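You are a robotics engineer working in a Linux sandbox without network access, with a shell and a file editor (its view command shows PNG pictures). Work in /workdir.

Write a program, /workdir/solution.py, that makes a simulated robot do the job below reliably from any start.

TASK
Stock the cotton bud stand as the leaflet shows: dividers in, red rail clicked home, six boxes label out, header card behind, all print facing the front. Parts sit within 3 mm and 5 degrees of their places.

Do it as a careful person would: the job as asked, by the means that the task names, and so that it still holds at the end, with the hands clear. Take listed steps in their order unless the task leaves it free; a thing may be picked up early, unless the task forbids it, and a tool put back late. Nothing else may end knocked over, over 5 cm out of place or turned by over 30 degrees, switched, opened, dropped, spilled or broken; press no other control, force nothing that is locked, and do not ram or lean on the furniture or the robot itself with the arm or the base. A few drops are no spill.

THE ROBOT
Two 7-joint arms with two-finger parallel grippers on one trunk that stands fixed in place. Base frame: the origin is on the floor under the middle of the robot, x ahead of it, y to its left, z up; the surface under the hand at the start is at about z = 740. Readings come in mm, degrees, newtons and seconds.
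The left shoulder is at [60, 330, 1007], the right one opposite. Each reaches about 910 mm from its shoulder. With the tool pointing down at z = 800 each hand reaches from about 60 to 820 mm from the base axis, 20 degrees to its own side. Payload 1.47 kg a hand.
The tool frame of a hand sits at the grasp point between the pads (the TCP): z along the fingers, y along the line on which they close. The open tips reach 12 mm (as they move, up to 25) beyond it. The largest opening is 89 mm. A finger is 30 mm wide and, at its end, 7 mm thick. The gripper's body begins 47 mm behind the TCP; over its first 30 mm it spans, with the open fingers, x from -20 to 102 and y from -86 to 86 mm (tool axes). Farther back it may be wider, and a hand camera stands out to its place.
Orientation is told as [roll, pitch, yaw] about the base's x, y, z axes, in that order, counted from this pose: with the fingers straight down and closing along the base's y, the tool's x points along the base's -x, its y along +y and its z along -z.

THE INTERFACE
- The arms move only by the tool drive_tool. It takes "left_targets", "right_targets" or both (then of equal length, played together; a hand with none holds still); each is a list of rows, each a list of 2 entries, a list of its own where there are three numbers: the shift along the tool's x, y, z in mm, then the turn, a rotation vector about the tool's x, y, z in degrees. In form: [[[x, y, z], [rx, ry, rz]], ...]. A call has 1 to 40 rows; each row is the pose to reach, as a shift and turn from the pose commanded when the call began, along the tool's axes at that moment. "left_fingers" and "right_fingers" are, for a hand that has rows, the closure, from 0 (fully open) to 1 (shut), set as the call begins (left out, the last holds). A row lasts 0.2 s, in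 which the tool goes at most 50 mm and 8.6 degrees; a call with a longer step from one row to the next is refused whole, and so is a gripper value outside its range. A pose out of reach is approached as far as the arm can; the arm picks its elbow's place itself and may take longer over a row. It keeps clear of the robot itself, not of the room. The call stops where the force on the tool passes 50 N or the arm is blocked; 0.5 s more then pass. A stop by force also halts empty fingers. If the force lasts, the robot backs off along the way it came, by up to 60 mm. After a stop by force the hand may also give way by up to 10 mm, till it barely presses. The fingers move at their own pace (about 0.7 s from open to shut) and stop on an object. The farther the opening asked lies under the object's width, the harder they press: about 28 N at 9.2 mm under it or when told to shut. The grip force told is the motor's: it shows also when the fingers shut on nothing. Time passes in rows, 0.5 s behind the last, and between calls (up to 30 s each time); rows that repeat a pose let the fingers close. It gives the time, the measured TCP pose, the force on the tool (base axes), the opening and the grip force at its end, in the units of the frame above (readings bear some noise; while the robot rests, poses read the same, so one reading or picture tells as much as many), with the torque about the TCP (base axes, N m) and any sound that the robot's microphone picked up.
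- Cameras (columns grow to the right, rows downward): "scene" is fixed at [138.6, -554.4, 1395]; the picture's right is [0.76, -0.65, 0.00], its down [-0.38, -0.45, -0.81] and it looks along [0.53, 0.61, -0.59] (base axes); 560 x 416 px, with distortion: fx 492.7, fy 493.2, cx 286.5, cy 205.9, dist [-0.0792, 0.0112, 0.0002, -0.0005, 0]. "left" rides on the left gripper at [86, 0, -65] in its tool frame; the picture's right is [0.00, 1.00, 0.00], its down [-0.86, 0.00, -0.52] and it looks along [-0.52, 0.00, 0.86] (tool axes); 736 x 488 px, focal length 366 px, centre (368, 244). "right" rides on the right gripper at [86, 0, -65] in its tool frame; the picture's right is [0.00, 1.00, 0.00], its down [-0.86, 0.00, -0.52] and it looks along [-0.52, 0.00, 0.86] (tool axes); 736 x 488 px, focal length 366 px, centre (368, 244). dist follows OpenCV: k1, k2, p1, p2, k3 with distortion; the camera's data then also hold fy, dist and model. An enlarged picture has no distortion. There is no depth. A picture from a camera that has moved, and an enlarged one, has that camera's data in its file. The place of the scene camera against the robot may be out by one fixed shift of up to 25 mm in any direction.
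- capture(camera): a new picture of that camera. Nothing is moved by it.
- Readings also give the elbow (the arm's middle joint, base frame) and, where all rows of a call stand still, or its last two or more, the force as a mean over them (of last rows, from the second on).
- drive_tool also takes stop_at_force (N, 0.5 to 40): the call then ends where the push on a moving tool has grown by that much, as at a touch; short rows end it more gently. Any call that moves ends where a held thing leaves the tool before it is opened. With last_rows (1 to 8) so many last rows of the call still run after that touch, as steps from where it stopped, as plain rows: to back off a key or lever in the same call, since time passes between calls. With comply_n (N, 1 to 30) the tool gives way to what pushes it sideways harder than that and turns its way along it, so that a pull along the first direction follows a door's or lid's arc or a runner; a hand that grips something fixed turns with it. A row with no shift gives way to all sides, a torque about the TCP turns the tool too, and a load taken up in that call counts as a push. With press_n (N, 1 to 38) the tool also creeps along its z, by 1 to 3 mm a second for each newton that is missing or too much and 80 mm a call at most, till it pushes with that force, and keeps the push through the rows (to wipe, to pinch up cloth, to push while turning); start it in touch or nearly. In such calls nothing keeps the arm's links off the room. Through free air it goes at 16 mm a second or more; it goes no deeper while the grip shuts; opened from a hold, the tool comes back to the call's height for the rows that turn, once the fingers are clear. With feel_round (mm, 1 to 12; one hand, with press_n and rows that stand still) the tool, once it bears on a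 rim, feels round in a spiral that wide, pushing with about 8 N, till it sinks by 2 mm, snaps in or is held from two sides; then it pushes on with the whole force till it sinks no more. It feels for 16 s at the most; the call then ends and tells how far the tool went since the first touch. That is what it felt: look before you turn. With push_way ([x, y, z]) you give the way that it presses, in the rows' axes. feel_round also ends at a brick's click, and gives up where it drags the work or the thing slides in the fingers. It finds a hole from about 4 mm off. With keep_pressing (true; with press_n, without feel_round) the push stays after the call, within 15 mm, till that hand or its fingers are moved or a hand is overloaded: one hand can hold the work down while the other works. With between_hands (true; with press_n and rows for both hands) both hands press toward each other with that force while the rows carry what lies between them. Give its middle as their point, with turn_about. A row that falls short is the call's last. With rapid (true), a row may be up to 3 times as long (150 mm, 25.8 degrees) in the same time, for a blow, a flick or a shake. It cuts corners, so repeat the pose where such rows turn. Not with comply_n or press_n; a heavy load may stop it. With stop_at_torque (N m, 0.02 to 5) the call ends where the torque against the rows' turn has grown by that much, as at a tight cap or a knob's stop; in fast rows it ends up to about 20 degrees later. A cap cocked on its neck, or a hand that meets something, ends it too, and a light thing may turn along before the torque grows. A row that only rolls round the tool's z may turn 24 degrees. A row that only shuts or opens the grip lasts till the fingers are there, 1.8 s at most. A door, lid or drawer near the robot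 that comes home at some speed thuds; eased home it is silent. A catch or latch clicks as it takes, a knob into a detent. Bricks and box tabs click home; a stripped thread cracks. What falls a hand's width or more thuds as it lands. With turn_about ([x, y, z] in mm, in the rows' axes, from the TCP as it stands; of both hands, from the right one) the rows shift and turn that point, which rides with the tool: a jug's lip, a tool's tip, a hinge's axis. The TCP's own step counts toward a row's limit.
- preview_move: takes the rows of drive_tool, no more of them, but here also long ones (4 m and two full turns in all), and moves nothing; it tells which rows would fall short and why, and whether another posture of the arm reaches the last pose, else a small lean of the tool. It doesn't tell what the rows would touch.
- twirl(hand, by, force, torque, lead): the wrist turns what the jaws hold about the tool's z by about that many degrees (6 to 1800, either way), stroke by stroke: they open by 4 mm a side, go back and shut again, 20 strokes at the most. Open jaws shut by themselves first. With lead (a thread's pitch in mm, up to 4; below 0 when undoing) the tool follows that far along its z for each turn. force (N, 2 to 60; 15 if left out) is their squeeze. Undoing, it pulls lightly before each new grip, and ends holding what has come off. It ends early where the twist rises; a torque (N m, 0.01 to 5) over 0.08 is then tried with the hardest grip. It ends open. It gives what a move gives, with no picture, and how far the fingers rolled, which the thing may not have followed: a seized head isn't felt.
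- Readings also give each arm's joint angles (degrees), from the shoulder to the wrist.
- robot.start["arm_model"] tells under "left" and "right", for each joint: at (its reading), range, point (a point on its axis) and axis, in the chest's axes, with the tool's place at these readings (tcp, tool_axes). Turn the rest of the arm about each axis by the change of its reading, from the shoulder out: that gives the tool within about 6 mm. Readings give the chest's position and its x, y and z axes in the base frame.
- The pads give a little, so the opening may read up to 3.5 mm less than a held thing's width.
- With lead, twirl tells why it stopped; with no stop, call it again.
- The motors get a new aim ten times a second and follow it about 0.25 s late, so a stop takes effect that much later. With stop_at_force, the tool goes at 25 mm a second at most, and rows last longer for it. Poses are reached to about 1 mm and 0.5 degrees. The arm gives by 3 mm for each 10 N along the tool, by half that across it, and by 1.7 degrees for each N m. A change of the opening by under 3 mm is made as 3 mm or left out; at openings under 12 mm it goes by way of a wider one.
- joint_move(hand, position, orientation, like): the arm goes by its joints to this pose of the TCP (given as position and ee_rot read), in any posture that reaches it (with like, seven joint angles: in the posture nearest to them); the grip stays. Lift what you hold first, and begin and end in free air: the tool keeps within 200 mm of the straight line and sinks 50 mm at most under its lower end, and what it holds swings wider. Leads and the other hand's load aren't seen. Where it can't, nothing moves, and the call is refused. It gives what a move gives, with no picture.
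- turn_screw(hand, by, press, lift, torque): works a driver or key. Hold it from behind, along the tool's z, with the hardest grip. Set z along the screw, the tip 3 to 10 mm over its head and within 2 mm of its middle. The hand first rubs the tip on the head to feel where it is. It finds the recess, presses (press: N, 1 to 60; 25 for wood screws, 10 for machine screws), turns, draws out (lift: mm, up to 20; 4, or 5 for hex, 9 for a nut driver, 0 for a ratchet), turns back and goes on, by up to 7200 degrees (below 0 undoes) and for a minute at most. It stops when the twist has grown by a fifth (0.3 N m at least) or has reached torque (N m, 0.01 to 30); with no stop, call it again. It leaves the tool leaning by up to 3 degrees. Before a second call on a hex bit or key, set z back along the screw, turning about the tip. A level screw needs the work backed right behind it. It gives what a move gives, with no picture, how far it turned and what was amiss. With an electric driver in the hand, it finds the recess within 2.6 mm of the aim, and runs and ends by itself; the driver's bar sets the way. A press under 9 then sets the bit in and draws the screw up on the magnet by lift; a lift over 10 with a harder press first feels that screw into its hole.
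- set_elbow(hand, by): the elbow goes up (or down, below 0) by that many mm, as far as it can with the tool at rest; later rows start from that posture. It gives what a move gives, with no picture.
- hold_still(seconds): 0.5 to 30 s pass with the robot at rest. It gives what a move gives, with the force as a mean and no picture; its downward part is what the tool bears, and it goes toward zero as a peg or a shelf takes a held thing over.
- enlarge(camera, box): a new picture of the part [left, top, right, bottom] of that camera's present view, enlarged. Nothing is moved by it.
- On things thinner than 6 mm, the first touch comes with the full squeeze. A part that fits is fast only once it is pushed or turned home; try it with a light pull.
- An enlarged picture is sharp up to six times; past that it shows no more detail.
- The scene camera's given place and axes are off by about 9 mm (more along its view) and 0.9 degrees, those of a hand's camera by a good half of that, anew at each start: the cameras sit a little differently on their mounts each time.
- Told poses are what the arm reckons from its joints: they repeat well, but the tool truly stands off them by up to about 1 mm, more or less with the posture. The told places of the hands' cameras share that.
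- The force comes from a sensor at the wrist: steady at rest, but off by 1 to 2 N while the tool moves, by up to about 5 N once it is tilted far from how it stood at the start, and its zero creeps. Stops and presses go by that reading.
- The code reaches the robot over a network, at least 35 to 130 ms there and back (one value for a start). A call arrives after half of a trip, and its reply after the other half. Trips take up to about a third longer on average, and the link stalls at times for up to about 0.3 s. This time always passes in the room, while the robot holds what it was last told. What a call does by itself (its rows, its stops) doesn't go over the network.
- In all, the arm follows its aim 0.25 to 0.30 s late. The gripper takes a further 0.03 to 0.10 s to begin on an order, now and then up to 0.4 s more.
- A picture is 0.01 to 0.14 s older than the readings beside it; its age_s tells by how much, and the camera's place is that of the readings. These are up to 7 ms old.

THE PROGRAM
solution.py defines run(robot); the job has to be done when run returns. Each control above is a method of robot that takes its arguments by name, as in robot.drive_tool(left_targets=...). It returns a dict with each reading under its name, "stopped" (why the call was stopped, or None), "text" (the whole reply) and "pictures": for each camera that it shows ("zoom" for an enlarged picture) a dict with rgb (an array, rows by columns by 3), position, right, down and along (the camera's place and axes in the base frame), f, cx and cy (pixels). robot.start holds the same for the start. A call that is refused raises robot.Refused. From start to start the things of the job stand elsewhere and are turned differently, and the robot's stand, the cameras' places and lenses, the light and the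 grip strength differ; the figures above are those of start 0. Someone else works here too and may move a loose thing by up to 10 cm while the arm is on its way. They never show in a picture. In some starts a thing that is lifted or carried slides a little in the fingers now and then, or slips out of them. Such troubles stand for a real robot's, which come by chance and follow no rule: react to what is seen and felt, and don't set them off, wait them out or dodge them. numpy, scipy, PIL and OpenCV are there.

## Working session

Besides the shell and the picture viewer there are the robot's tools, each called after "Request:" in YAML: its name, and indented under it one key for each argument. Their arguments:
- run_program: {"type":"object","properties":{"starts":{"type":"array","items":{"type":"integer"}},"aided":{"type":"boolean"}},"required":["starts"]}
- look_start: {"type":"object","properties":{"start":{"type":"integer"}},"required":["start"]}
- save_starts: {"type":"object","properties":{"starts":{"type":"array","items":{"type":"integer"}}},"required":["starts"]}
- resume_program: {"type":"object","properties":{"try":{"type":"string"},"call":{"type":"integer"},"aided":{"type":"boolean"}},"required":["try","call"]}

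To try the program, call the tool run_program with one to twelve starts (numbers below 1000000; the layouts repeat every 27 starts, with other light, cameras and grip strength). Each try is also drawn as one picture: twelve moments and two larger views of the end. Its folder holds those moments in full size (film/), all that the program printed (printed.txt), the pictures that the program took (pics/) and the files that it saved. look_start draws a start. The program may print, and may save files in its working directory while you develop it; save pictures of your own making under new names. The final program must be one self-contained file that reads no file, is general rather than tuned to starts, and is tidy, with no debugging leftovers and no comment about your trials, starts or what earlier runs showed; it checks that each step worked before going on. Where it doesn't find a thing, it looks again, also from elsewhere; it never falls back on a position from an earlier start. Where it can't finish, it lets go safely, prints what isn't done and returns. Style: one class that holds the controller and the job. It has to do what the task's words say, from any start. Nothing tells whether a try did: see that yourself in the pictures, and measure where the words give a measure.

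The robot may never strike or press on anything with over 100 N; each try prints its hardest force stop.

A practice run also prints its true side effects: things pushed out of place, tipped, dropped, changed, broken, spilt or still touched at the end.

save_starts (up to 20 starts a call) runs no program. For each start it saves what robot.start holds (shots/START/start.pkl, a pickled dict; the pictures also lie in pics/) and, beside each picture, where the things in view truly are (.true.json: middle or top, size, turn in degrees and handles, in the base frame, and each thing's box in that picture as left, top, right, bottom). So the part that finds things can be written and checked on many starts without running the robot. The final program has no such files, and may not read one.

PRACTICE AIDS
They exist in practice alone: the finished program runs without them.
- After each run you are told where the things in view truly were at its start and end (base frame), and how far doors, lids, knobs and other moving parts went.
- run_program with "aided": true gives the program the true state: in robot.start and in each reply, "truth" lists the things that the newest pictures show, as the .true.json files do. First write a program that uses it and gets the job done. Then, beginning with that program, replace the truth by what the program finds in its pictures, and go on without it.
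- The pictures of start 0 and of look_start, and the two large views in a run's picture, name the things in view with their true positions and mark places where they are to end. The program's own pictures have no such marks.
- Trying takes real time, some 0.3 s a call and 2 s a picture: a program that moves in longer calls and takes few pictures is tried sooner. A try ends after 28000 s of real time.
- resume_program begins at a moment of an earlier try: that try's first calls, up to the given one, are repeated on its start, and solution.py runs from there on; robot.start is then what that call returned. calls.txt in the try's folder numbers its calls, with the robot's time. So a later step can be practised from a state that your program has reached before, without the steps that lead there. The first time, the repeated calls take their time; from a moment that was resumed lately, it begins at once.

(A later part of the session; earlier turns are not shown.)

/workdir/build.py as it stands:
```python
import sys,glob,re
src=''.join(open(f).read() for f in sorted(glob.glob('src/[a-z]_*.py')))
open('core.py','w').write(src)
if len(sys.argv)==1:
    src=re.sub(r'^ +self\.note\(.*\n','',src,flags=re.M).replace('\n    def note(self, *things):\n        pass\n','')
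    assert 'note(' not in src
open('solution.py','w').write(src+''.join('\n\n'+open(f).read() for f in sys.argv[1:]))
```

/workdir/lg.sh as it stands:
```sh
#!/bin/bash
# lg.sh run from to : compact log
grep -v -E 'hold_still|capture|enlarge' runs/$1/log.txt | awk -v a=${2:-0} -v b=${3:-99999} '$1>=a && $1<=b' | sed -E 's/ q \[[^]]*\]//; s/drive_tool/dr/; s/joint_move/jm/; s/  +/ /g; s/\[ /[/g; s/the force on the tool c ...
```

Request:
run_program:
  starts: [151,152,153,154,155,156,157,158,159,160,161,162]
  aided: true

```text
start 151: the program ran to its end; ended at 793 s after 407 calls; force stops 0; side effects: none; picture: runs/055_start151/film.png
truly, at the start (base frame, mm): cotton bud stand middle [642.0, 100.0, 780.0], turned -90.0 degrees; lane divider middle [543.0, 482.0, 798.0], turned -3.0 degrees; lane divider middle [709.0, -327.0, 798.0], turned 11.0 degrees; header card middle [545.0, 523.0, 841.0], turned -3.0 degrees; new bud box middle [495.0, 381.0, 778.0], turned -78.0 degrees; new bud box middle [593.0, 378.0, 778.0], turned 85.0 degrees; new bud box middle [774.0, 380.0, 778.0], turned -138.0 degrees; new bud box middle [466.0, -148.0, 778.0], turned 77.0 degrees; new bud box middle [563.0, -201.0, 778.0], turned -104.0 degrees; new bud box middle [694.0, -183.0, 778.0], turned -55.0 degrees; price rail middle [457.0, 106.0, 761.0], turned -102.0 degrees; rail rest middle [457.0, 106.0, 747.0], turned -102.0 degrees
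truly, at the end (base frame, mm): cotton bud stand middle [642.0, 100.0, 780.0], turned -90.0 degrees; lane divider middle [641.0, 157.0, 799.0], turned 0.0 degrees; lane divider middle [641.0, 43.0, 799.0], turned 0.0 degrees; header card middle [712.0, 100.0, 871.0], turned -90.0 degrees; new bud box middle [667.0, 101.0, 844.0], turned -90.0 degrees; new bud box middle [667.0, 215.0, 844.0], turned -90.0 degrees; new bud box middle [598.0, 216.0, 796.0], turned -90.0 degrees; new bud box middle [597.0, -14.0, 796.0], turned -90.0 degrees; new bud box middle [667.0, -14.0, 844.0], turned -90.0 degrees; new bud box middle [597.0, 100.0, 796.0], turned -90.0 degrees; price rail middle [572.0, 100.0, 762.0], turned -90.0 degrees; almond tester middle [520.0, -435.0, 792.0], turned -10.0 degrees; wild fig tester middle [605.0, -425.0, 792.0], turned -78.0 degrees
The stand is stocked.
cpu 127 calls 407

start 152: the program ran to its end; ended at 827 s after 441 calls; force stops 0; side effects: none; picture: runs/055_start152/film.png
truly, at the start (base frame, mm): cotton bud stand middle [660.0, -8.0, 780.0], turned -89.0 degrees; lane divider middle [638.0, 414.0, 798.0], turned -29.0 degrees; lane divider middle [591.0, -385.0, 798.0], turned -2.0 degrees; header card middle [657.0, 449.0, 841.0], turned -29.0 degrees; new bud box middle [519.0, 272.0, 778.0], turned -105.0 degrees; new bud box middle [635.0, 264.0, 778.0], turned 96.0 degrees; new bud box middle [742.0, 248.0, 778.0], turned -96.0 degrees; new bud box middle [512.0, -245.0, 778.0], turned 113.0 degrees; new bud box middle [625.0, -265.0, 778.0], turned -90.0 degrees; new bud box middle [751.0, -311.0, 778.0], turned 36.0 degrees; price rail middle [455.0, 19.0, 761.0], turned -67.0 degrees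; rail rest middle [455.0, 19.0, 747.0], turned -67.0 degrees; divider rest middle [591.0, -385.0, 755.0], turned -2.0 degrees; almond tester middle [520.0, -535.0, 792.0], turned -10.0 degrees
truly, at the end (base frame, mm): cotton bud stand middle [660.0, -8.0, 780.0], turned -89.0 degrees; lane divider middle [657.0, 49.0, 798.0], turned 1.0 degrees; lane divider middle [659.0, -65.0, 799.0], turned 1.0 degrees; header card middle [732.0, -8.0, 871.0], turned -89.0 degrees; new bud box middle [684.0, 107.0, 844.0], turned -90.0 degrees; new bud box middle [614.0, 107.0, 796.0], turned -90.0 degrees; new bud box middle [615.0, -8.0, 796.0], turned -89.0 degrees; new bud box middle [685.0, -7.0, 844.0], turned -90.0 degrees; new bud box middle [687.0, -122.0, 844.0], turned -90.0 degrees; new bud box middle [616.0, -124.0, 796.0], turned -90.0 degrees; price rail middle [590.0, -9.0, 762.0], turned -89.0 degrees; almond tester middle [520.0, -535.0, 792.0], turned -10.0 degrees
Setback: the box 6 is not where it was.
The stand is stocked.
cpu 139 calls 441

start 153: the program ran to its end; ended at 891 s after 443 calls; force stops 0; side effects: none; picture: runs/055_start153/film.png
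truly, at the start (base frame, mm): cotton bud stand middle [672.0, 44.0, 780.0], turned -89.0 degrees; lane divider middle [687.0, 461.0, 798.0], turned 11.0 degrees; lane divider middle [716.0, -351.0, 798.0], turned -20.0 degrees; header card middle [679.0, 501.0, 841.0], turned 11.0 degrees; new bud box middle [470.0, 319.0, 778.0], turned -103.0 degrees; new bud box middle [562.0, 306.0, 778.0], turned 100.0 degrees; new bud box middle [812.0, 284.0, 778.0], turned -90.0 degrees; new bud box middle [456.0, -219.0, 778.0], turned 99.0 degrees; new bud box middle [587.0, -232.0, 778.0], turned -89.0 degrees; new bud box middle [711.0, -213.0, 778.0], turned -84.0 degrees; price rail middle [516.0, 39.0, 761.0], turned -99.0 degrees; rail rest middle [516.0, 39.0, 747.0], turned -99.0 degrees; almond tester middle [520.0, -485.0, 792.0], turned -10.0 degrees; wild fig tester middle [605.0, -475.0, 792.0], turned -78.0 degrees
truly, at the end (base frame, mm): cotton bud stand middle [672.0, 44.0, 780.0], turned -89.0 degrees; lane divider middle [670.0, 102.0, 799.0], turned 1.0 degrees; lane divider middle [671.0, -13.0, 799.0], turned 1.0 degrees; header card middle [743.0, 45.0, 871.0], turned -89.0 degrees; new bud box middle [696.0, 45.0, 844.0], turned -89.0 degrees; new bud box middle [695.0, 159.0, 844.0], turned -89.0 degrees; new bud box middle [630.0, -71.0, 796.0], turned -89.0 degrees; new bud box middle [628.0, 45.0, 796.0], turned -89.0 degrees; new bud box middle [697.0, -70.0, 844.0], turned -89.0 degrees; new bud box middle [625.0, 159.0, 796.0], turned -89.0 degrees; price rail middle [601.0, 43.0, 762.0], turned -89.0 degrees; almond tester middle [520.0, -485.0, 792.0], turned -10.0 degrees
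Setback: the box 6 is not where it was.
The stand is stocked.
cpu 143 calls 443

start 154: the program ran to its end; ended at 868 s after 471 calls; force stops 0; side effects: none; picture: runs/055_start154/film.png
truly, at the start (base frame, mm): cotton bud stand middle [753.0, 84.0, 780.0], turned -88.0 degrees; lane divider middle [694.0, 503.0, 798.0], turned 13.0 degrees; lane divider middle [583.0, -308.0, 798.0], turned 7.0 degrees; header card middle [685.0, 542.0, 841.0], turned 13.0 degrees; new bud box middle [560.0, 391.0, 778.0], turned -88.0 degrees; new bud box middle [641.0, 381.0, 778.0], turned 100.0 degrees; new bud box middle [725.0, 370.0, 778.0], turned -90.0 degrees; new bud box middle [453.0, -109.0, 778.0], turned 92.0 degrees; new bud box middle [641.0, -182.0, 778.0], turned -77.0 degrees; new bud box middle [757.0, -176.0, 778.0], turned -80.0 degrees; price rail middle [569.0, 95.0, 761.0], turned -74.0 degrees; rail rest middle [569.0, 95.0, 747.0], turned -74.0 degrees; divider rest middle [583.0, -308.0, 755.0], turned 7.0 degrees; almond tester middle [570.0, -435.0, 792.0], turned -10.0 degrees
truly, at the end (base frame, mm): cotton bud stand middle [726.0, 77.0, 780.0], turned -78.0 degrees; lane divider middle [713.0, 133.0, 799.0], turned 12.0 degrees; lane divider middle [735.0, 20.0, 799.0], turned 12.0 degrees; header card middle [795.0, 92.0, 871.0], turned -78.0 degrees; new bud box middle [726.0, 195.0, 844.0], turned -78.0 degrees; new bud box middle [775.0, -30.0, 844.0], turned -78.0 degrees; new bud box middle [751.0, 83.0, 844.0], turned -78.0 degrees; new bud box middle [660.0, 180.0, 796.0], turned -78.0 degrees; new bud box middle [682.0, 67.0, 796.0], turned -78.0 degrees; new bud box middle [707.0, -44.0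, 796.0], turned -78.0 degrees; price rail middle [657.0, 62.0, 762.0], turned -78.0 degrees; almond tester middle [570.0, -435.0, 792.0], turned -10.0 degrees; divider rest middle [583.0, -308.0, 755.0], turned 7.0 degrees
Setback: the left divider is not where it was.
The stand is stocked.
cpu 121 calls 471

start 155: the program ran to its end; ended at 873 s after 440 calls; force stops 0; side effects: none; picture: runs/055_start155/film.png
truly, at the start (base frame, mm): cotton bud stand middle [697.0, -3.0, 780.0], turned -84.0 degrees; lane divider middle [685.0, 402.0, 798.0], turned 15.0 degrees; lane divider middle [603.0, -400.0, 798.0], turned 4.0 degrees; header card middle [675.0, 441.0, 841.0], turned 15.0 degrees; new bud box middle [477.0, 271.0, 778.0], turned -99.0 degrees; new bud box middle [616.0, 278.0, 778.0], turned 108.0 degrees; new bud box middle [756.0, 275.0, 778.0], turned -109.0 degrees; new bud box middle [522.0, -250.0, 778.0], turned 80.0 degrees; new bud box middle [615.0, -285.0, 778.0], turned -97.0 degrees; new bud box middle [706.0, -289.0, 778.0], turned -69.0 degrees; price rail middle [457.0, 19.0, 761.0], turned -90.0 degrees; large wash carton middle [400.0, 678.0, 807.0], turned -96.0 degrees; small cream carton middle [500.0, 680.0, 785.0], turned -177.0 degrees; price card middle [290.0, 680.0, 776.0], turned -180.0 degrees; price card rest middle [290.0, 680.0, 751.0], turned -180.0 degrees; bamboo tray middle [393.0, 848.0, 755.0], turned -90.0 degrees
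truly, at the end (base frame, mm): cotton bud stand middle [695.0, -4.0, 780.0], turned -83.0 degrees; lane divider middle [687.0, 53.0, 799.0], turned 7.0 degrees; lane divider middle [701.0, -61.0, 799.0], turned 7.0 degrees; header card middle [766.0, 4.0, 871.0], turned -83.0 degrees; new bud box middle [720.0, 0.0, 844.0], turned -83.0 degrees; new bud box middle [706.0, 114.0, 844.0], turned -83.0 degrees; new bud box middle [667.0, -123.0, 796.0], turned -83.0 degrees; new bud box middle [637.0, 105.0, 796.0], turned -83.0 degrees; new bud box middle [732.0, -115.0, 844.0], turned -83.0 degrees; new bud box middle [651.0, -9.0, 796.0], turned -83.0 degrees; price rail middle [626.0, -12.0, 762.0], turned -83.0 degrees; almond tester middle [520.0, -535.0, 792.0], turned -10.0 degrees
Setback: the way to the left divider is not free.
Setback: the left hand did not get through.
The stand is stocked.
cpu 136 calls 440

start 156: the program ran to its end; ended at 939 s after 505 calls; force stops 0; side effects: none; picture: runs/055_start156/film.png
truly, at the start (base frame, mm): cotton bud stand middle [706.0, -38.0, 780.0], turned -88.0 degrees; lane divider middle [686.0, 338.0, 798.0], turned -7.0 degrees; lane divider middle [503.0, -418.0, 798.0], turned 4.0 degrees; header card middle [691.0, 378.0, 841.0], turned -7.0 degrees; new bud box middle [495.0, 214.0, 778.0], turned -74.0 degrees; new bud box middle [608.0, 210.0, 778.0], turned 90.0 degrees; new bud box middle [683.0, 233.0, 778.0], turned -84.0 degrees; new bud box middle [438.0, -299.0, 778.0], turned 83.0 degrees; new bud box middle [619.0, -322.0, 778.0], turned -90.0 degrees; new bud box middle [722.0, -283.0, 778.0], turned 37.0 degrees; price rail middle [529.0, -37.0, 761.0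], turned -107.0 degrees; divider rest middle [503.0, -418.0, 755.0], turned 4.0 degrees; rail rest middle [529.0, -37.0, 747.0], turned -107.0 degrees; almond tester middle [520.0, -585.0, 792.0], turned -10.0 degrees; wild fig tester middle [605.0, -575.0, 792.0], turned -78.0 degrees; card rest middle [688.0, 358.0, 755.0], turned -7.0 degrees
truly, at the end (base frame, mm): cotton bud stand middle [700.0, -40.0, 780.0], turned -86.0 degrees; lane divider middle [695.0, 17.0, 799.0], turned 4.0 degrees; lane divider middle [703.0, -97.0, 799.0], turned 4.0 degrees; header card middle [769.0, -35.0, 871.0], turned -86.0 degrees; new bud box middle [717.0, 77.0, 844.0], turned -86.0 degrees; new bud box middle [647.0, 72.0, 796.0], turned -86.0 degrees; new bud box middle [655.0, -42.0, 796.0], turned -86.0 degrees; new bud box middle [732.0, -153.0, 844.0], turned -86.0 degrees; new bud box middle [724.0, -39.0, 844.0], turned -86.0 degrees; new bud box middle [664.0, -157.0, 796.0], turned -86.0 degrees; price rail middle [630.0, -45.0, 762.0], turned -86.0 degrees; divider rest middle [503.0, -418.0, 755.0], turned 4.0 degrees
Setback: not all boxes are to be seen.
Setback: the box 1 is not where it was.
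The stand is stocked.
cpu 159 calls 505

start 157: the program ran to its end; ended at 793 s after 434 calls; force stops 0; side effects: none; picture: runs/055_start157/film.png
truly, at the start (base frame, mm): cotton bud stand middle [689.0, 96.0, 780.0], turned -87.0 degrees; lane divider middle [735.0, 459.0, 798.0], turned 2.0 degrees; lane divider middle [737.0, -276.0, 798.0], turned 6.0 degrees; header card middle [733.0, 499.0, 841.0], turned 2.0 degrees; new bud box middle [433.0, 285.0, 778.0], turned 82.0 degrees; new bud box middle [668.0, 351.0, 778.0], turned 99.0 degrees; new bud box middle [772.0, 360.0, 778.0], turned -91.0 degrees; new bud box middle [557.0, -161.0, 778.0], turned 79.0 degrees; new bud box middle [640.0, -166.0, 778.0], turned -75.0 degrees; new bud box middle [794.0, -160.0, 778.0], turned -63.0 degrees; price rail middle [526.0, 96.0, 761.0], turned -84.0 degrees; price card middle [340.0, 780.0, 776.0], turned -180.0 degrees; large wash carton middle [450.0, 778.0, 807.0], turned -96.0 degrees; price card rest middle [340.0, 780.0, 751.0], turned -180.0 degrees; almond ticket middle [530.0, -585.0, 771.0], turned -90.0 degrees; wild fig ticket middle [530.0, -660.0, 771.0], turned -90.0 degrees
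truly, at the end (base frame, mm): cotton bud stand middle [688.0, 96.0, 780.0], turned -86.0 degrees; lane divider middle [683.0, 153.0, 799.0], turned 4.0 degrees; lane divider middle [690.0, 38.0, 799.0], turned 4.0 degrees; header card middle [757.0, 101.0, 871.0], turned -86.0 degrees; new bud box middle [714.0, 97.0, 844.0], turned -86.0 degrees; new bud box middle [705.0, 212.0, 844.0], turned -86.0 degrees; new bud box middle [637.0, 207.0, 796.0], turned -86.0 degrees; new bud box middle [643.0, 93.0, 796.0], turned -86.0 degrees; new bud box middle [720.0, -17.0, 844.0], turned -86.0 degrees; new bud box middle [652.0, -21.0, 796.0], turned -86.0 degrees; price rail middle [618.0, 91.0, 762.0], turned -86.0 degrees; almond tester middle [570.0, -435.0, 792.0], turned -10.0 degrees
The stand is stocked.
cpu 97 calls 434

start 158: the program ran to its end; ended at 885 s after 451 calls; force stops 0; side effects: none; picture: runs/055_start158/film.png
truly, at the start (base frame, mm): cotton bud stand middle [693.0, 108.0, 780.0], turned -92.0 degrees; lane divider middle [768.0, 508.0, 798.0], turned 6.0 degrees; lane divider middle [732.0, -296.0, 798.0], turned -13.0 degrees; header card middle [764.0, 549.0, 841.0], turned 6.0 degrees; new bud box middle [534.0, 370.0, 778.0], turned -69.0 degrees; new bud box middle [624.0, 389.0, 778.0], turned 83.0 degrees; new bud box middle [707.0, 380.0, 778.0], turned -80.0 degrees; new bud box middle [544.0, -191.0, 778.0], turned 56.0 degrees; new bud box middle [658.0, -167.0, 778.0], turned 80.0 degrees; new bud box middle [760.0, -179.0, 778.0], turned -93.0 degrees; price rail middle [518.0, 91.0, 761.0], turned -84.0 degrees; almond ticket middle [530.0, -585.0, 771.0], turned -90.0 degrees; wild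 fig ticket middle [530.0, -660.0, 771.0], turned -90.0 degrees; large wash carton middle [450.0, 778.0, 807.0], turned -96.0 degrees; price card middle [340.0, 780.0, 776.0], turned -180.0 degrees; ticket rest middle [530.0, -660.0, 751.0], turned -90.0 degrees
truly, at the end (base frame, mm): cotton bud stand middle [682.0, 106.0, 780.0], turned -88.0 degrees; lane divider middle [679.0, 163.0, 799.0], turned 2.0 degrees; lane divider middle [683.0, 49.0, 799.0], turned 2.0 degrees; header card middle [751.0, 108.0, 871.0], turned -88.0 degrees; new bud box middle [707.0, 106.0, 844.0], turned -88.0 degrees; new bud box middle [637.0, 104.0, 796.0], turned -88.0 degrees; new bud box middle [702.0, 222.0, 844.0], turned -88.0 degrees; new bud box middle [633.0, 219.0, 796.0], turned -88.0 degrees; new bud box middle [642.0, -10.0, 796.0], turned -88.0 degrees; new bud box middle [712.0, -9.0, 844.0], turned -88.0 degrees; price rail middle [612.0, 103.0, 762.0], turned -88.0 degrees; almond tester middle [570.0, -435.0, 792.0], turned -10.0 degrees
Setback: the box 6 is not where it was.
The stand is stocked.
cpu 165 calls 451

start 159: the program ran to its end; ended at 814 s after 412 calls; force stops 0; side effects: none; picture: runs/055_start159/film.png
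truly, at the start (base frame, mm): cotton bud stand middle [639.0, -57.0, 780.0], turned -87.0 degrees; lane divider middle [643.0, 358.0, 798.0], turned 20.0 degrees; lane divider middle [582.0, -449.0, 798.0], turned 30.0 degrees; header card middle [629.0, 396.0, 841.0], turned 20.0 degrees; new bud box middle [548.0, 234.0, 778.0], turned -94.0 degrees; new bud box middle [624.0, 209.0, 778.0], turned 82.0 degrees; new bud box middle [796.0, 170.0, 778.0], turned -69.0 degrees; new bud box middle [445.0, -301.0, 778.0], turned 72.0 degrees; new bud box middle [578.0, -318.0, 778.0], turned -92.0 degrees; new bud box middle [698.0, -306.0, 778.0], turned -88.0 degrees; price rail middle [484.0, -41.0, 761.0], turned -95.0 degrees; rail rest middle [484.0, -41.0, 747.0], turned -95.0 degrees; divider rest middle [582.0, -449.0, 755.0], turned 30.0 degrees; card rest middle [636.0, 377.0, 755.0], turned 20.0 degrees; almond tester middle [520.0, -585.0, 792.0], turned -10.0 degrees; wild fig tester middle [605.0, -575.0, 792.0], turned -78.0 degrees
truly, at the end (base frame, mm): cotton bud stand middle [639.0, -57.0, 780.0], turned -87.0 degrees; lane divider middle [635.0, 1.0, 799.0], turned 3.0 degrees; lane divider middle [640.0, -114.0, 799.0], turned 3.0 degrees; header card middle [709.0, -52.0, 871.0], turned -87.0 degrees; new bud box middle [659.0, 60.0, 844.0], turned -87.0 degrees; new bud box middle [594.0, -59.0, 796.0], turned -88.0 degrees; new bud box middle [599.0, -172.0, 796.0], turned -88.0 degrees; new bud box middle [589.0, 56.0, 796.0], turned -87.0 degrees; new bud box middle [664.0, -55.0, 844.0], turned -87.0 degrees; new bud box middle [669.0, -170.0, 844.0], turned -88.0 degrees; price rail middle [569.0, -60.0, 762.0], turned -87.0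 degrees
The stand is stocked.
cpu 131 calls 412

start 160: the program ran to its end; ended at 865 s after 426 calls; force stops 0; side effects: none; picture: runs/055_start160/film.png
truly, at the start (base frame, mm): cotton bud stand middle [624.0, 111.0, 780.0], turned -93.0 degrees; lane divider middle [519.0, 487.0, 798.0], turned -4.0 degrees; lane divider middle [649.0, -315.0, 798.0], turned 18.0 degrees; header card middle [522.0, 528.0, 841.0], turned -4.0 degrees; new bud box middle [533.0, 363.0, 778.0], turned -89.0 degrees; new bud box middle [613.0, 380.0, 778.0], turned 111.0 degrees; new bud box middle [704.0, 364.0, 778.0], turned -102.0 degrees; new bud box middle [521.0, -169.0, 778.0], turned 66.0 degrees; new bud box middle [614.0, -192.0, 778.0], turned -91.0 degrees; new bud box middle [804.0, -139.0, 778.0], turned 177.0 degrees; price rail middle [458.0, 97.0, 761.0], turned -99.0 degrees; rail rest middle [458.0, 97.0, 747.0], turned -99.0 degrees; divider rest middle [649.0, -315.0, 755.0], turned 18.0 degrees; almond tester middle [520.0, -435.0, 792.0], turned -10.0 degrees; card rest middle [520.0, 507.0, 755.0], turned -4.0 degrees; wild fig tester middle [605.0, -425.0, 792.0], turned -78.0 degrees
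truly, at the end (base frame, mm): cotton bud stand middle [624.0, 111.0, 780.0], turned -93.0 degrees; lane divider middle [625.0, 168.0, 799.0], turned -3.0 degrees; lane divider middle [620.0, 54.0, 799.0], turned -3.0 degrees; header card middle [693.0, 108.0, 871.0], turned -93.0 degrees; new bud box middle [649.0, 111.0, 844.0], turned -92.0 degrees; new bud box middle [581.0, 113.0, 796.0], turned -93.0 degrees; new bud box middle [655.0, 225.0, 844.0], turned -93.0 degrees; new bud box middle [573.0, -2.0, 796.0], turned -93.0 degrees; new bud box middle [643.0, -4.0, 844.0], turned -93.0 degrees; new bud box middle [584.0, 228.0, 796.0], turned -93.0 degrees; price rail middle [554.0, 115.0, 762.0], turned -93.0 degrees; almond tester middle [520.0, -435.0, 792.0], turned -10.0 degrees; wild fig tester middle [605.0, -425.0, 792.0], turned -78.0 degrees
Setback: not all boxes are to be seen.
The stand is stocked.
cpu 215 calls 426

start 161: the program ran to its end; ended at 836 s after 432 calls; force stops 0; side effects: none; picture: runs/055_start161/film.png
truly, at the start (base frame, mm): cotton bud stand middle [658.0, 43.0, 780.0], turned -84.0 degrees; lane divider middle [516.0, 419.0, 798.0], turned -4.0 degrees; lane divider middle [612.0, -340.0, 798.0], turned 4.0 degrees; header card middle [519.0, 460.0, 841.0], turned -4.0 degrees; new bud box middle [494.0, 320.0, 778.0], turned -71.0 degrees; new bud box middle [611.0, 315.0, 778.0], turned 99.0 degrees; new bud box middle [720.0, 353.0, 778.0], turned -64.0 degrees; new bud box middle [501.0, -194.0, 778.0], turned 92.0 degrees; new bud box middle [585.0, -222.0, 778.0], turned -114.0 degrees; new bud box middle [751.0, -233.0, 778.0], turned -51.0 degrees; price rail middle [464.0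, 64.0, 761.0], turned -105.0 degrees; rail rest middle [464.0, 64.0, 747.0], turned -105.0 degrees; card rest middle [518.0, 439.0, 755.0], turned -4.0 degrees
truly, at the end (base frame, mm): cotton bud stand middle [658.0, 43.0, 780.0], turned -84.0 degrees; lane divider middle [651.0, 100.0, 799.0], turned 6.0 degrees; lane divider middle [664.0, -14.0, 799.0], turned 6.0 degrees; header card middle [732.0, 50.0, 871.0], turned -84.0 degrees; new bud box middle [672.0, 160.0, 844.0], turned -84.0 degrees; new bud box middle [614.0, 37.0, 796.0], turned -84.0 degrees; new bud box middle [683.0, 44.0, 844.0], turned -84.0 degrees; new bud box middle [602.0, 153.0, 796.0], turned -84.0 degrees; new bud box middle [696.0, -69.0, 844.0], turned -84.0 degrees; new bud box middle [626.0, -77.0, 796.0], turned -84.0 degrees; price rail middle [589.0, 35.0, 762.0], turned -84.0 degrees; almond tester middle [520.0, -485.0, 792.0], turned -10.0 degrees; card rest middle [517.0, 436.0, 755.0], turned -4.0 degrees
The stand is stocked.
cpu 122 calls 432

start 162: the program ran to its end; ended at 804 s after 414 calls; force stops 0; side effects: none; picture: runs/055_start162/film.png
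truly, at the start (base frame, mm): cotton bud stand middle [636.0, 111.0, 780.0], turned -93.0 degrees; lane divider middle [631.0, 505.0, 798.0], turned -17.0 degrees; lane divider middle [619.0, -329.0, 798.0], turned -3.0 degrees; header card middle [643.0, 544.0, 841.0], turned -17.0 degrees; new bud box middle [482.0, 357.0, 778.0], turned -167.0 degrees; new bud box middle [593.0, 369.0, 778.0], turned 103.0 degrees; new bud box middle [668.0, 378.0, 778.0], turned -84.0 degrees; new bud box middle [518.0, -187.0, 778.0], turned -27.0 degrees; new bud box middle [630.0, -175.0, 778.0], turned 98.0 degrees; new bud box middle [814.0, -159.0, 778.0], turned -120.0 degrees; price rail middle [463.0, 114.0, 761.0], turned -82.0 degrees; rail rest middle [463.0, 114.0, 747.0], turned -82.0 degrees; divider rest middle [619.0, -329.0, 755.0], turned -3.0 degrees; almond tester middle [520.0, -435.0, 792.0], turned -10.0 degrees; wild fig tester middle [605.0, -425.0, 792.0], turned -78.0 degrees
truly, at the end (base frame, mm): cotton bud stand middle [636.0, 111.0, 780.0], turned -93.0 degrees; lane divider middle [637.0, 169.0, 799.0], turned -3.0 degrees; lane divider middle [633.0, 54.0, 799.0], turned -3.0 degrees; header card middle [710.0, 108.0, 871.0], turned -93.0 degrees; new bud box middle [667.0, 225.0, 844.0], turned -93.0 degrees; new bud box middle [597.0, 227.0, 796.0], turned -93.0 degrees; new bud box middle [661.0, 110.0, 844.0], turned -92.0 degrees; new bud box middle [656.0, -5.0, 844.0], turned -92.0 degrees; new bud box middle [592.0, 113.0, 796.0], turned -93.0 degrees; new bud box middle [588.0, -2.0, 796.0], turned -92.0 degrees; price rail middle [566.0, 114.0, 762.0], turned -93.0 degrees; almond tester middle [520.0, -435.0, 792.0], turned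 -10.0 degrees; wild fig tester middle [605.0, -425.0, 792.0], turned -78.0 degrees
The stand is stocked.
cpu 140 calls 414
```

```bash
cd /workdir && n=$(awk '/^[0-9]/{n=$1} /^RuntimeError.*through/{print n; exit}' runs/055_start155/log.txt); W=200 ./lg.sh 055_start155 $((n-8)) $((n+10)) | sed -E 's/\[stand[^s]*s=[0-9.]* n=[0-9]*\]//'; python -m dev.final runs/055_* | cut -c1-200; grep -c rub runs/055_*/log.txt | tr '\n' ' ' | sed 's#runs/055_start##g; s#/log.txt##g'
```

```text
355 jm right t 680.9 [533.1, -254.9, 1076.5] [16.7, -24.0, 35.8] F [-0.5, 0.5, 0.6] w 65.3 0.0 
356 dr right t 682.4 [533.2, -254.6, 1076.5] [16.7, -23.9, 35.9] F [-0.4, 0.4, 0.8] w 88.7 0.0 
357 dr left t 684.0 [542.0, 246.8, 1079.8] [-16.3, -24.3, -36.5] F [0.4, -0.9, 0.3] w 64.8 0.0 
358 jm left t 686.4 [682.2, 266.1, 1008.7] [-2.0, -18.2, -75.3] F [0.0, -1.3, 0.3] w 64.8 0.1 
359 jm left t 687.9 [759.3, 286.4, 858.9] [-0.4, -8.1, -109.2] F [-0.3, -0.8, -0.6] w 64.8 0.0 
361 # close look [box 1 [755.6 274.8 740.6] [-0.1 0. -109.2] s=0.88 n=161]
362 dr left t 691.0 [760.5, 285.9, 865.5] [0.1, -8.0, -109.2] F [-0.1, -1.0, -0.2] w 64.8 0.1 
363 dr left t 691.9 [759.5, 286.6, 859.1] [0.1, -8.0, -109.2] F [-0.3, -1.0, -0.1] w 64.8 0.1 
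363 # Traceback (most recent call last):
365 dr left t 697.5 [757.4, 286.4, 918.5] [0.8, -7.8, -109.2] F [-0.5, -1.0, -0.1] w 64.8 0.0 
365 # plan box 1 left 7.18 18 43 [-6.08 0. 81.27 179.56 0. 12.56]
366 dr left t 703.5 [757.2, 286.4, 918.4] [0.7, -7.8, -109.2] F [-0.4, -1.0, 0.0] w 64.8 0.0 
367 jm left t 706.9 [759.7, 285.1, 889.7] [8.0, 0.2, 160.6] F [-0.4, -1.0, 0.1] w 64.8 0.0 
368 jm left t 709.5 [759.2, 285.8, 861.7] [-0.2, 8.0, 70.7] F [-0.1, -0.9, -0.4] w 64.8 0.0 
370 # close look [box 1 [755.7 274.9 740.6] [-0.1 0. -109. ] s=0.94 n=154]
371 dr left t 711.8 [759.1, 285.9, 861.9] [-0.2, 8.0, 70.9] F [-0.4, -0.9, -0.1] w 64.8 0.0 
372 dr left t 714.7 [757.7, 280.2, 821.3] [-0.2, 8.0, 70.8] F [-0.5, -1.1, -0.1] w 64.8 0.1 
373 dr left t 716.8 [757.1, 280.9, 821.4] [-0.2, 8.0, 70.9] F [-0.5, -1.1, -0.1] w 42.8 16.7 
151 d(0,1,0) d(0,1,0) r(0,0,0) b(-1,0,0) b(0,0,0) b(-1,0,0) b(0,-1,0) b(-1,0,0) b(-1,-1,0) c(0,-1,0 t2)
152 d(-1,0,1) d(0,0,0) r(0,0,0) b(-1,0,0) b(1,1,0) b(-1,0,0) b(-1,-1,0) b(-1,0,0) b(0,-2,0) c(1,1,0)
153 d(-1,0,1) d(-1,1,1) r(0,-1,0) b(-1,-1,0) b(1,0,0) b(-1,-2,0) b(-2,0,0) b(-1,-1,0) b(-1,0,0) c(0,0,0)
154 d(0,-1,0) d(0,1,0) r(0,0,0) b(-1,1,0) b(0,0,0) b(0,1,0) b(1,-1,0) b(1,1,0) b(-1,0,0) c(0,-1,0 t1)
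155 d(0,1,0) d(0,1,0) r(0,1,0) b(-1,0,0) b(-1,0,0) b(0,-2,0) b(0,-1,0) b(0,-1,0) b(0,1,0) c(1,0,0)
156 d(0,1,0) d(0,1,0) r(0,0,0) b(1,-1,0) b(0,0,0) b(0,-1,0) b(-1,-1,0) b(0,-1,0) b(-1,0,0) c(0,-2,0 t2)
157 d(0,0,0) d(0,1,0) r(0,0,0) b(1,1,0) b(1,0,0) b(0,-1,0) b(0,-1,0) b(1,1,0) b(-1,0,0) c(0,-2,0 t1)
158 d(0,1,0) d(0,1,0) r(1,0,0) b(1,0,0) b(0,-1,0) b(1,1,0) b(0,-1,0) b(0,-1,0) b(-1,0,0) c(0,-2,0 t2)
159 d(-1,0,0) d(-1,1,0) r(-1,0,0) b(-1,0,0) b(-1,1,0) b(-1,-1,0) b(0,-1,0) b(0,0,0) b(-2,-2,0) c(-1,-1,0 t1)
160 d(0,1,1) d(1,0,1) r(0,0,0) b(-1,0,0) b(0,0,0) b(-1,0,0) b(0,1,0) b(0,-2,0) b(0,-1,0) c(-1,-2,0 t2)
161 d(0,2,0) d(0,1,0) r(1,1,0) b(2,0,0) b(0,1,0) b(0,1,0) b(1,-1,0) b(0,-1,0) b(1,-1,0) c(1,3,0 t2)
162 d(0,2,1) d(0,0,1) r(1,0,0) b(0,0,0) b(0,0,0) b(0,1,0) b(0,0,0) b(1,-1,0) b(0,2,0) c(-1,3,0 t2)
151:0 152:0 153:0 154:0 155:0 156:0 157:0 158:1 159:1 160:0 161:1 162:0 
```

```bash
cd /workdir && rm -rf old/src_055 && cp -r src old/src_055 && python build.py && wc -l solution.py && grep -n "\.note\|truth\|open(\|pickle\|import os\|print(" solution.py; awk 'length>120' solution.py | wc -l; python -m pyflakes solution.py 2>&1 | head; tail -30 solution.py; md5sum solution.py
```

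```text
2278 solution.py
214:def imprint(points, beside, normal, colour):
308:    prints = [imprint(block(np.arange(8, 33, 3), np.arange(-8, 9, 4), [top]), -40 * X, Z, YELLOW),
309:              imprint(block(np.arange(-48, -27, 3), [-21.5], np.arange(19, 61, 4)), 76 * X, -Y, DARK),
310:              imprint(block(np.arange(-41, -14, 2), [21.5], np.arange(32, 45, 4)), 56 * X, Y, DARK)]
327:        imprint(block(x + np.arange(-32, 33, 4), [-3], (20, 23, 26)), -15 * Z, -Y, GREY) for x in (-112, 0, 112)]),
329:        imprint(block(np.arange(-70, 71, 2), [-2], (157, 160, 163)), -130 * Z, -Y, GREY)]),
2257:        print('Not done:', ', '.join(slot.kind for slot in self.slots if slot.sits is None) or 'the last look')
2266:                    print('The stand is stocked.')
2270:                print(f'Setback: {trouble}.')
0
python3.13: No module named pyflakes
    def give_up(self):
        """Sets down what is held, takes the hands clear, and tells what is not done."""
        if self.held:
            with suppress(*self.troubles):
                self.abandon()
        for hand in HANDS:
            with suppress(*self.troubles):
                self.go_home(hand)
        print('Not done:', ', '.join(slot.kind for slot in self.slots if slot.sits is None) or 'the last look')

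    def work(self):
        """Does step after step, and tries again after a setback, but not without end."""
        for _ in range(50):
            try:
                if self.setbacks:
                    self.recover()
                if self.advance():
                    print('The stand is stocked.')
                    return
                self.setbacks, self.failed = 0, []
            except self.troubles as trouble:
                print(f'Setback: {trouble}.')
                self.setbacks += 1
                if self.setbacks > 7:
                    break
        self.give_up()


def run(robot):
    Stocker(robot).work()
87d00f7fe3f7d1d58228ea09726c4a2e  solution.py
```

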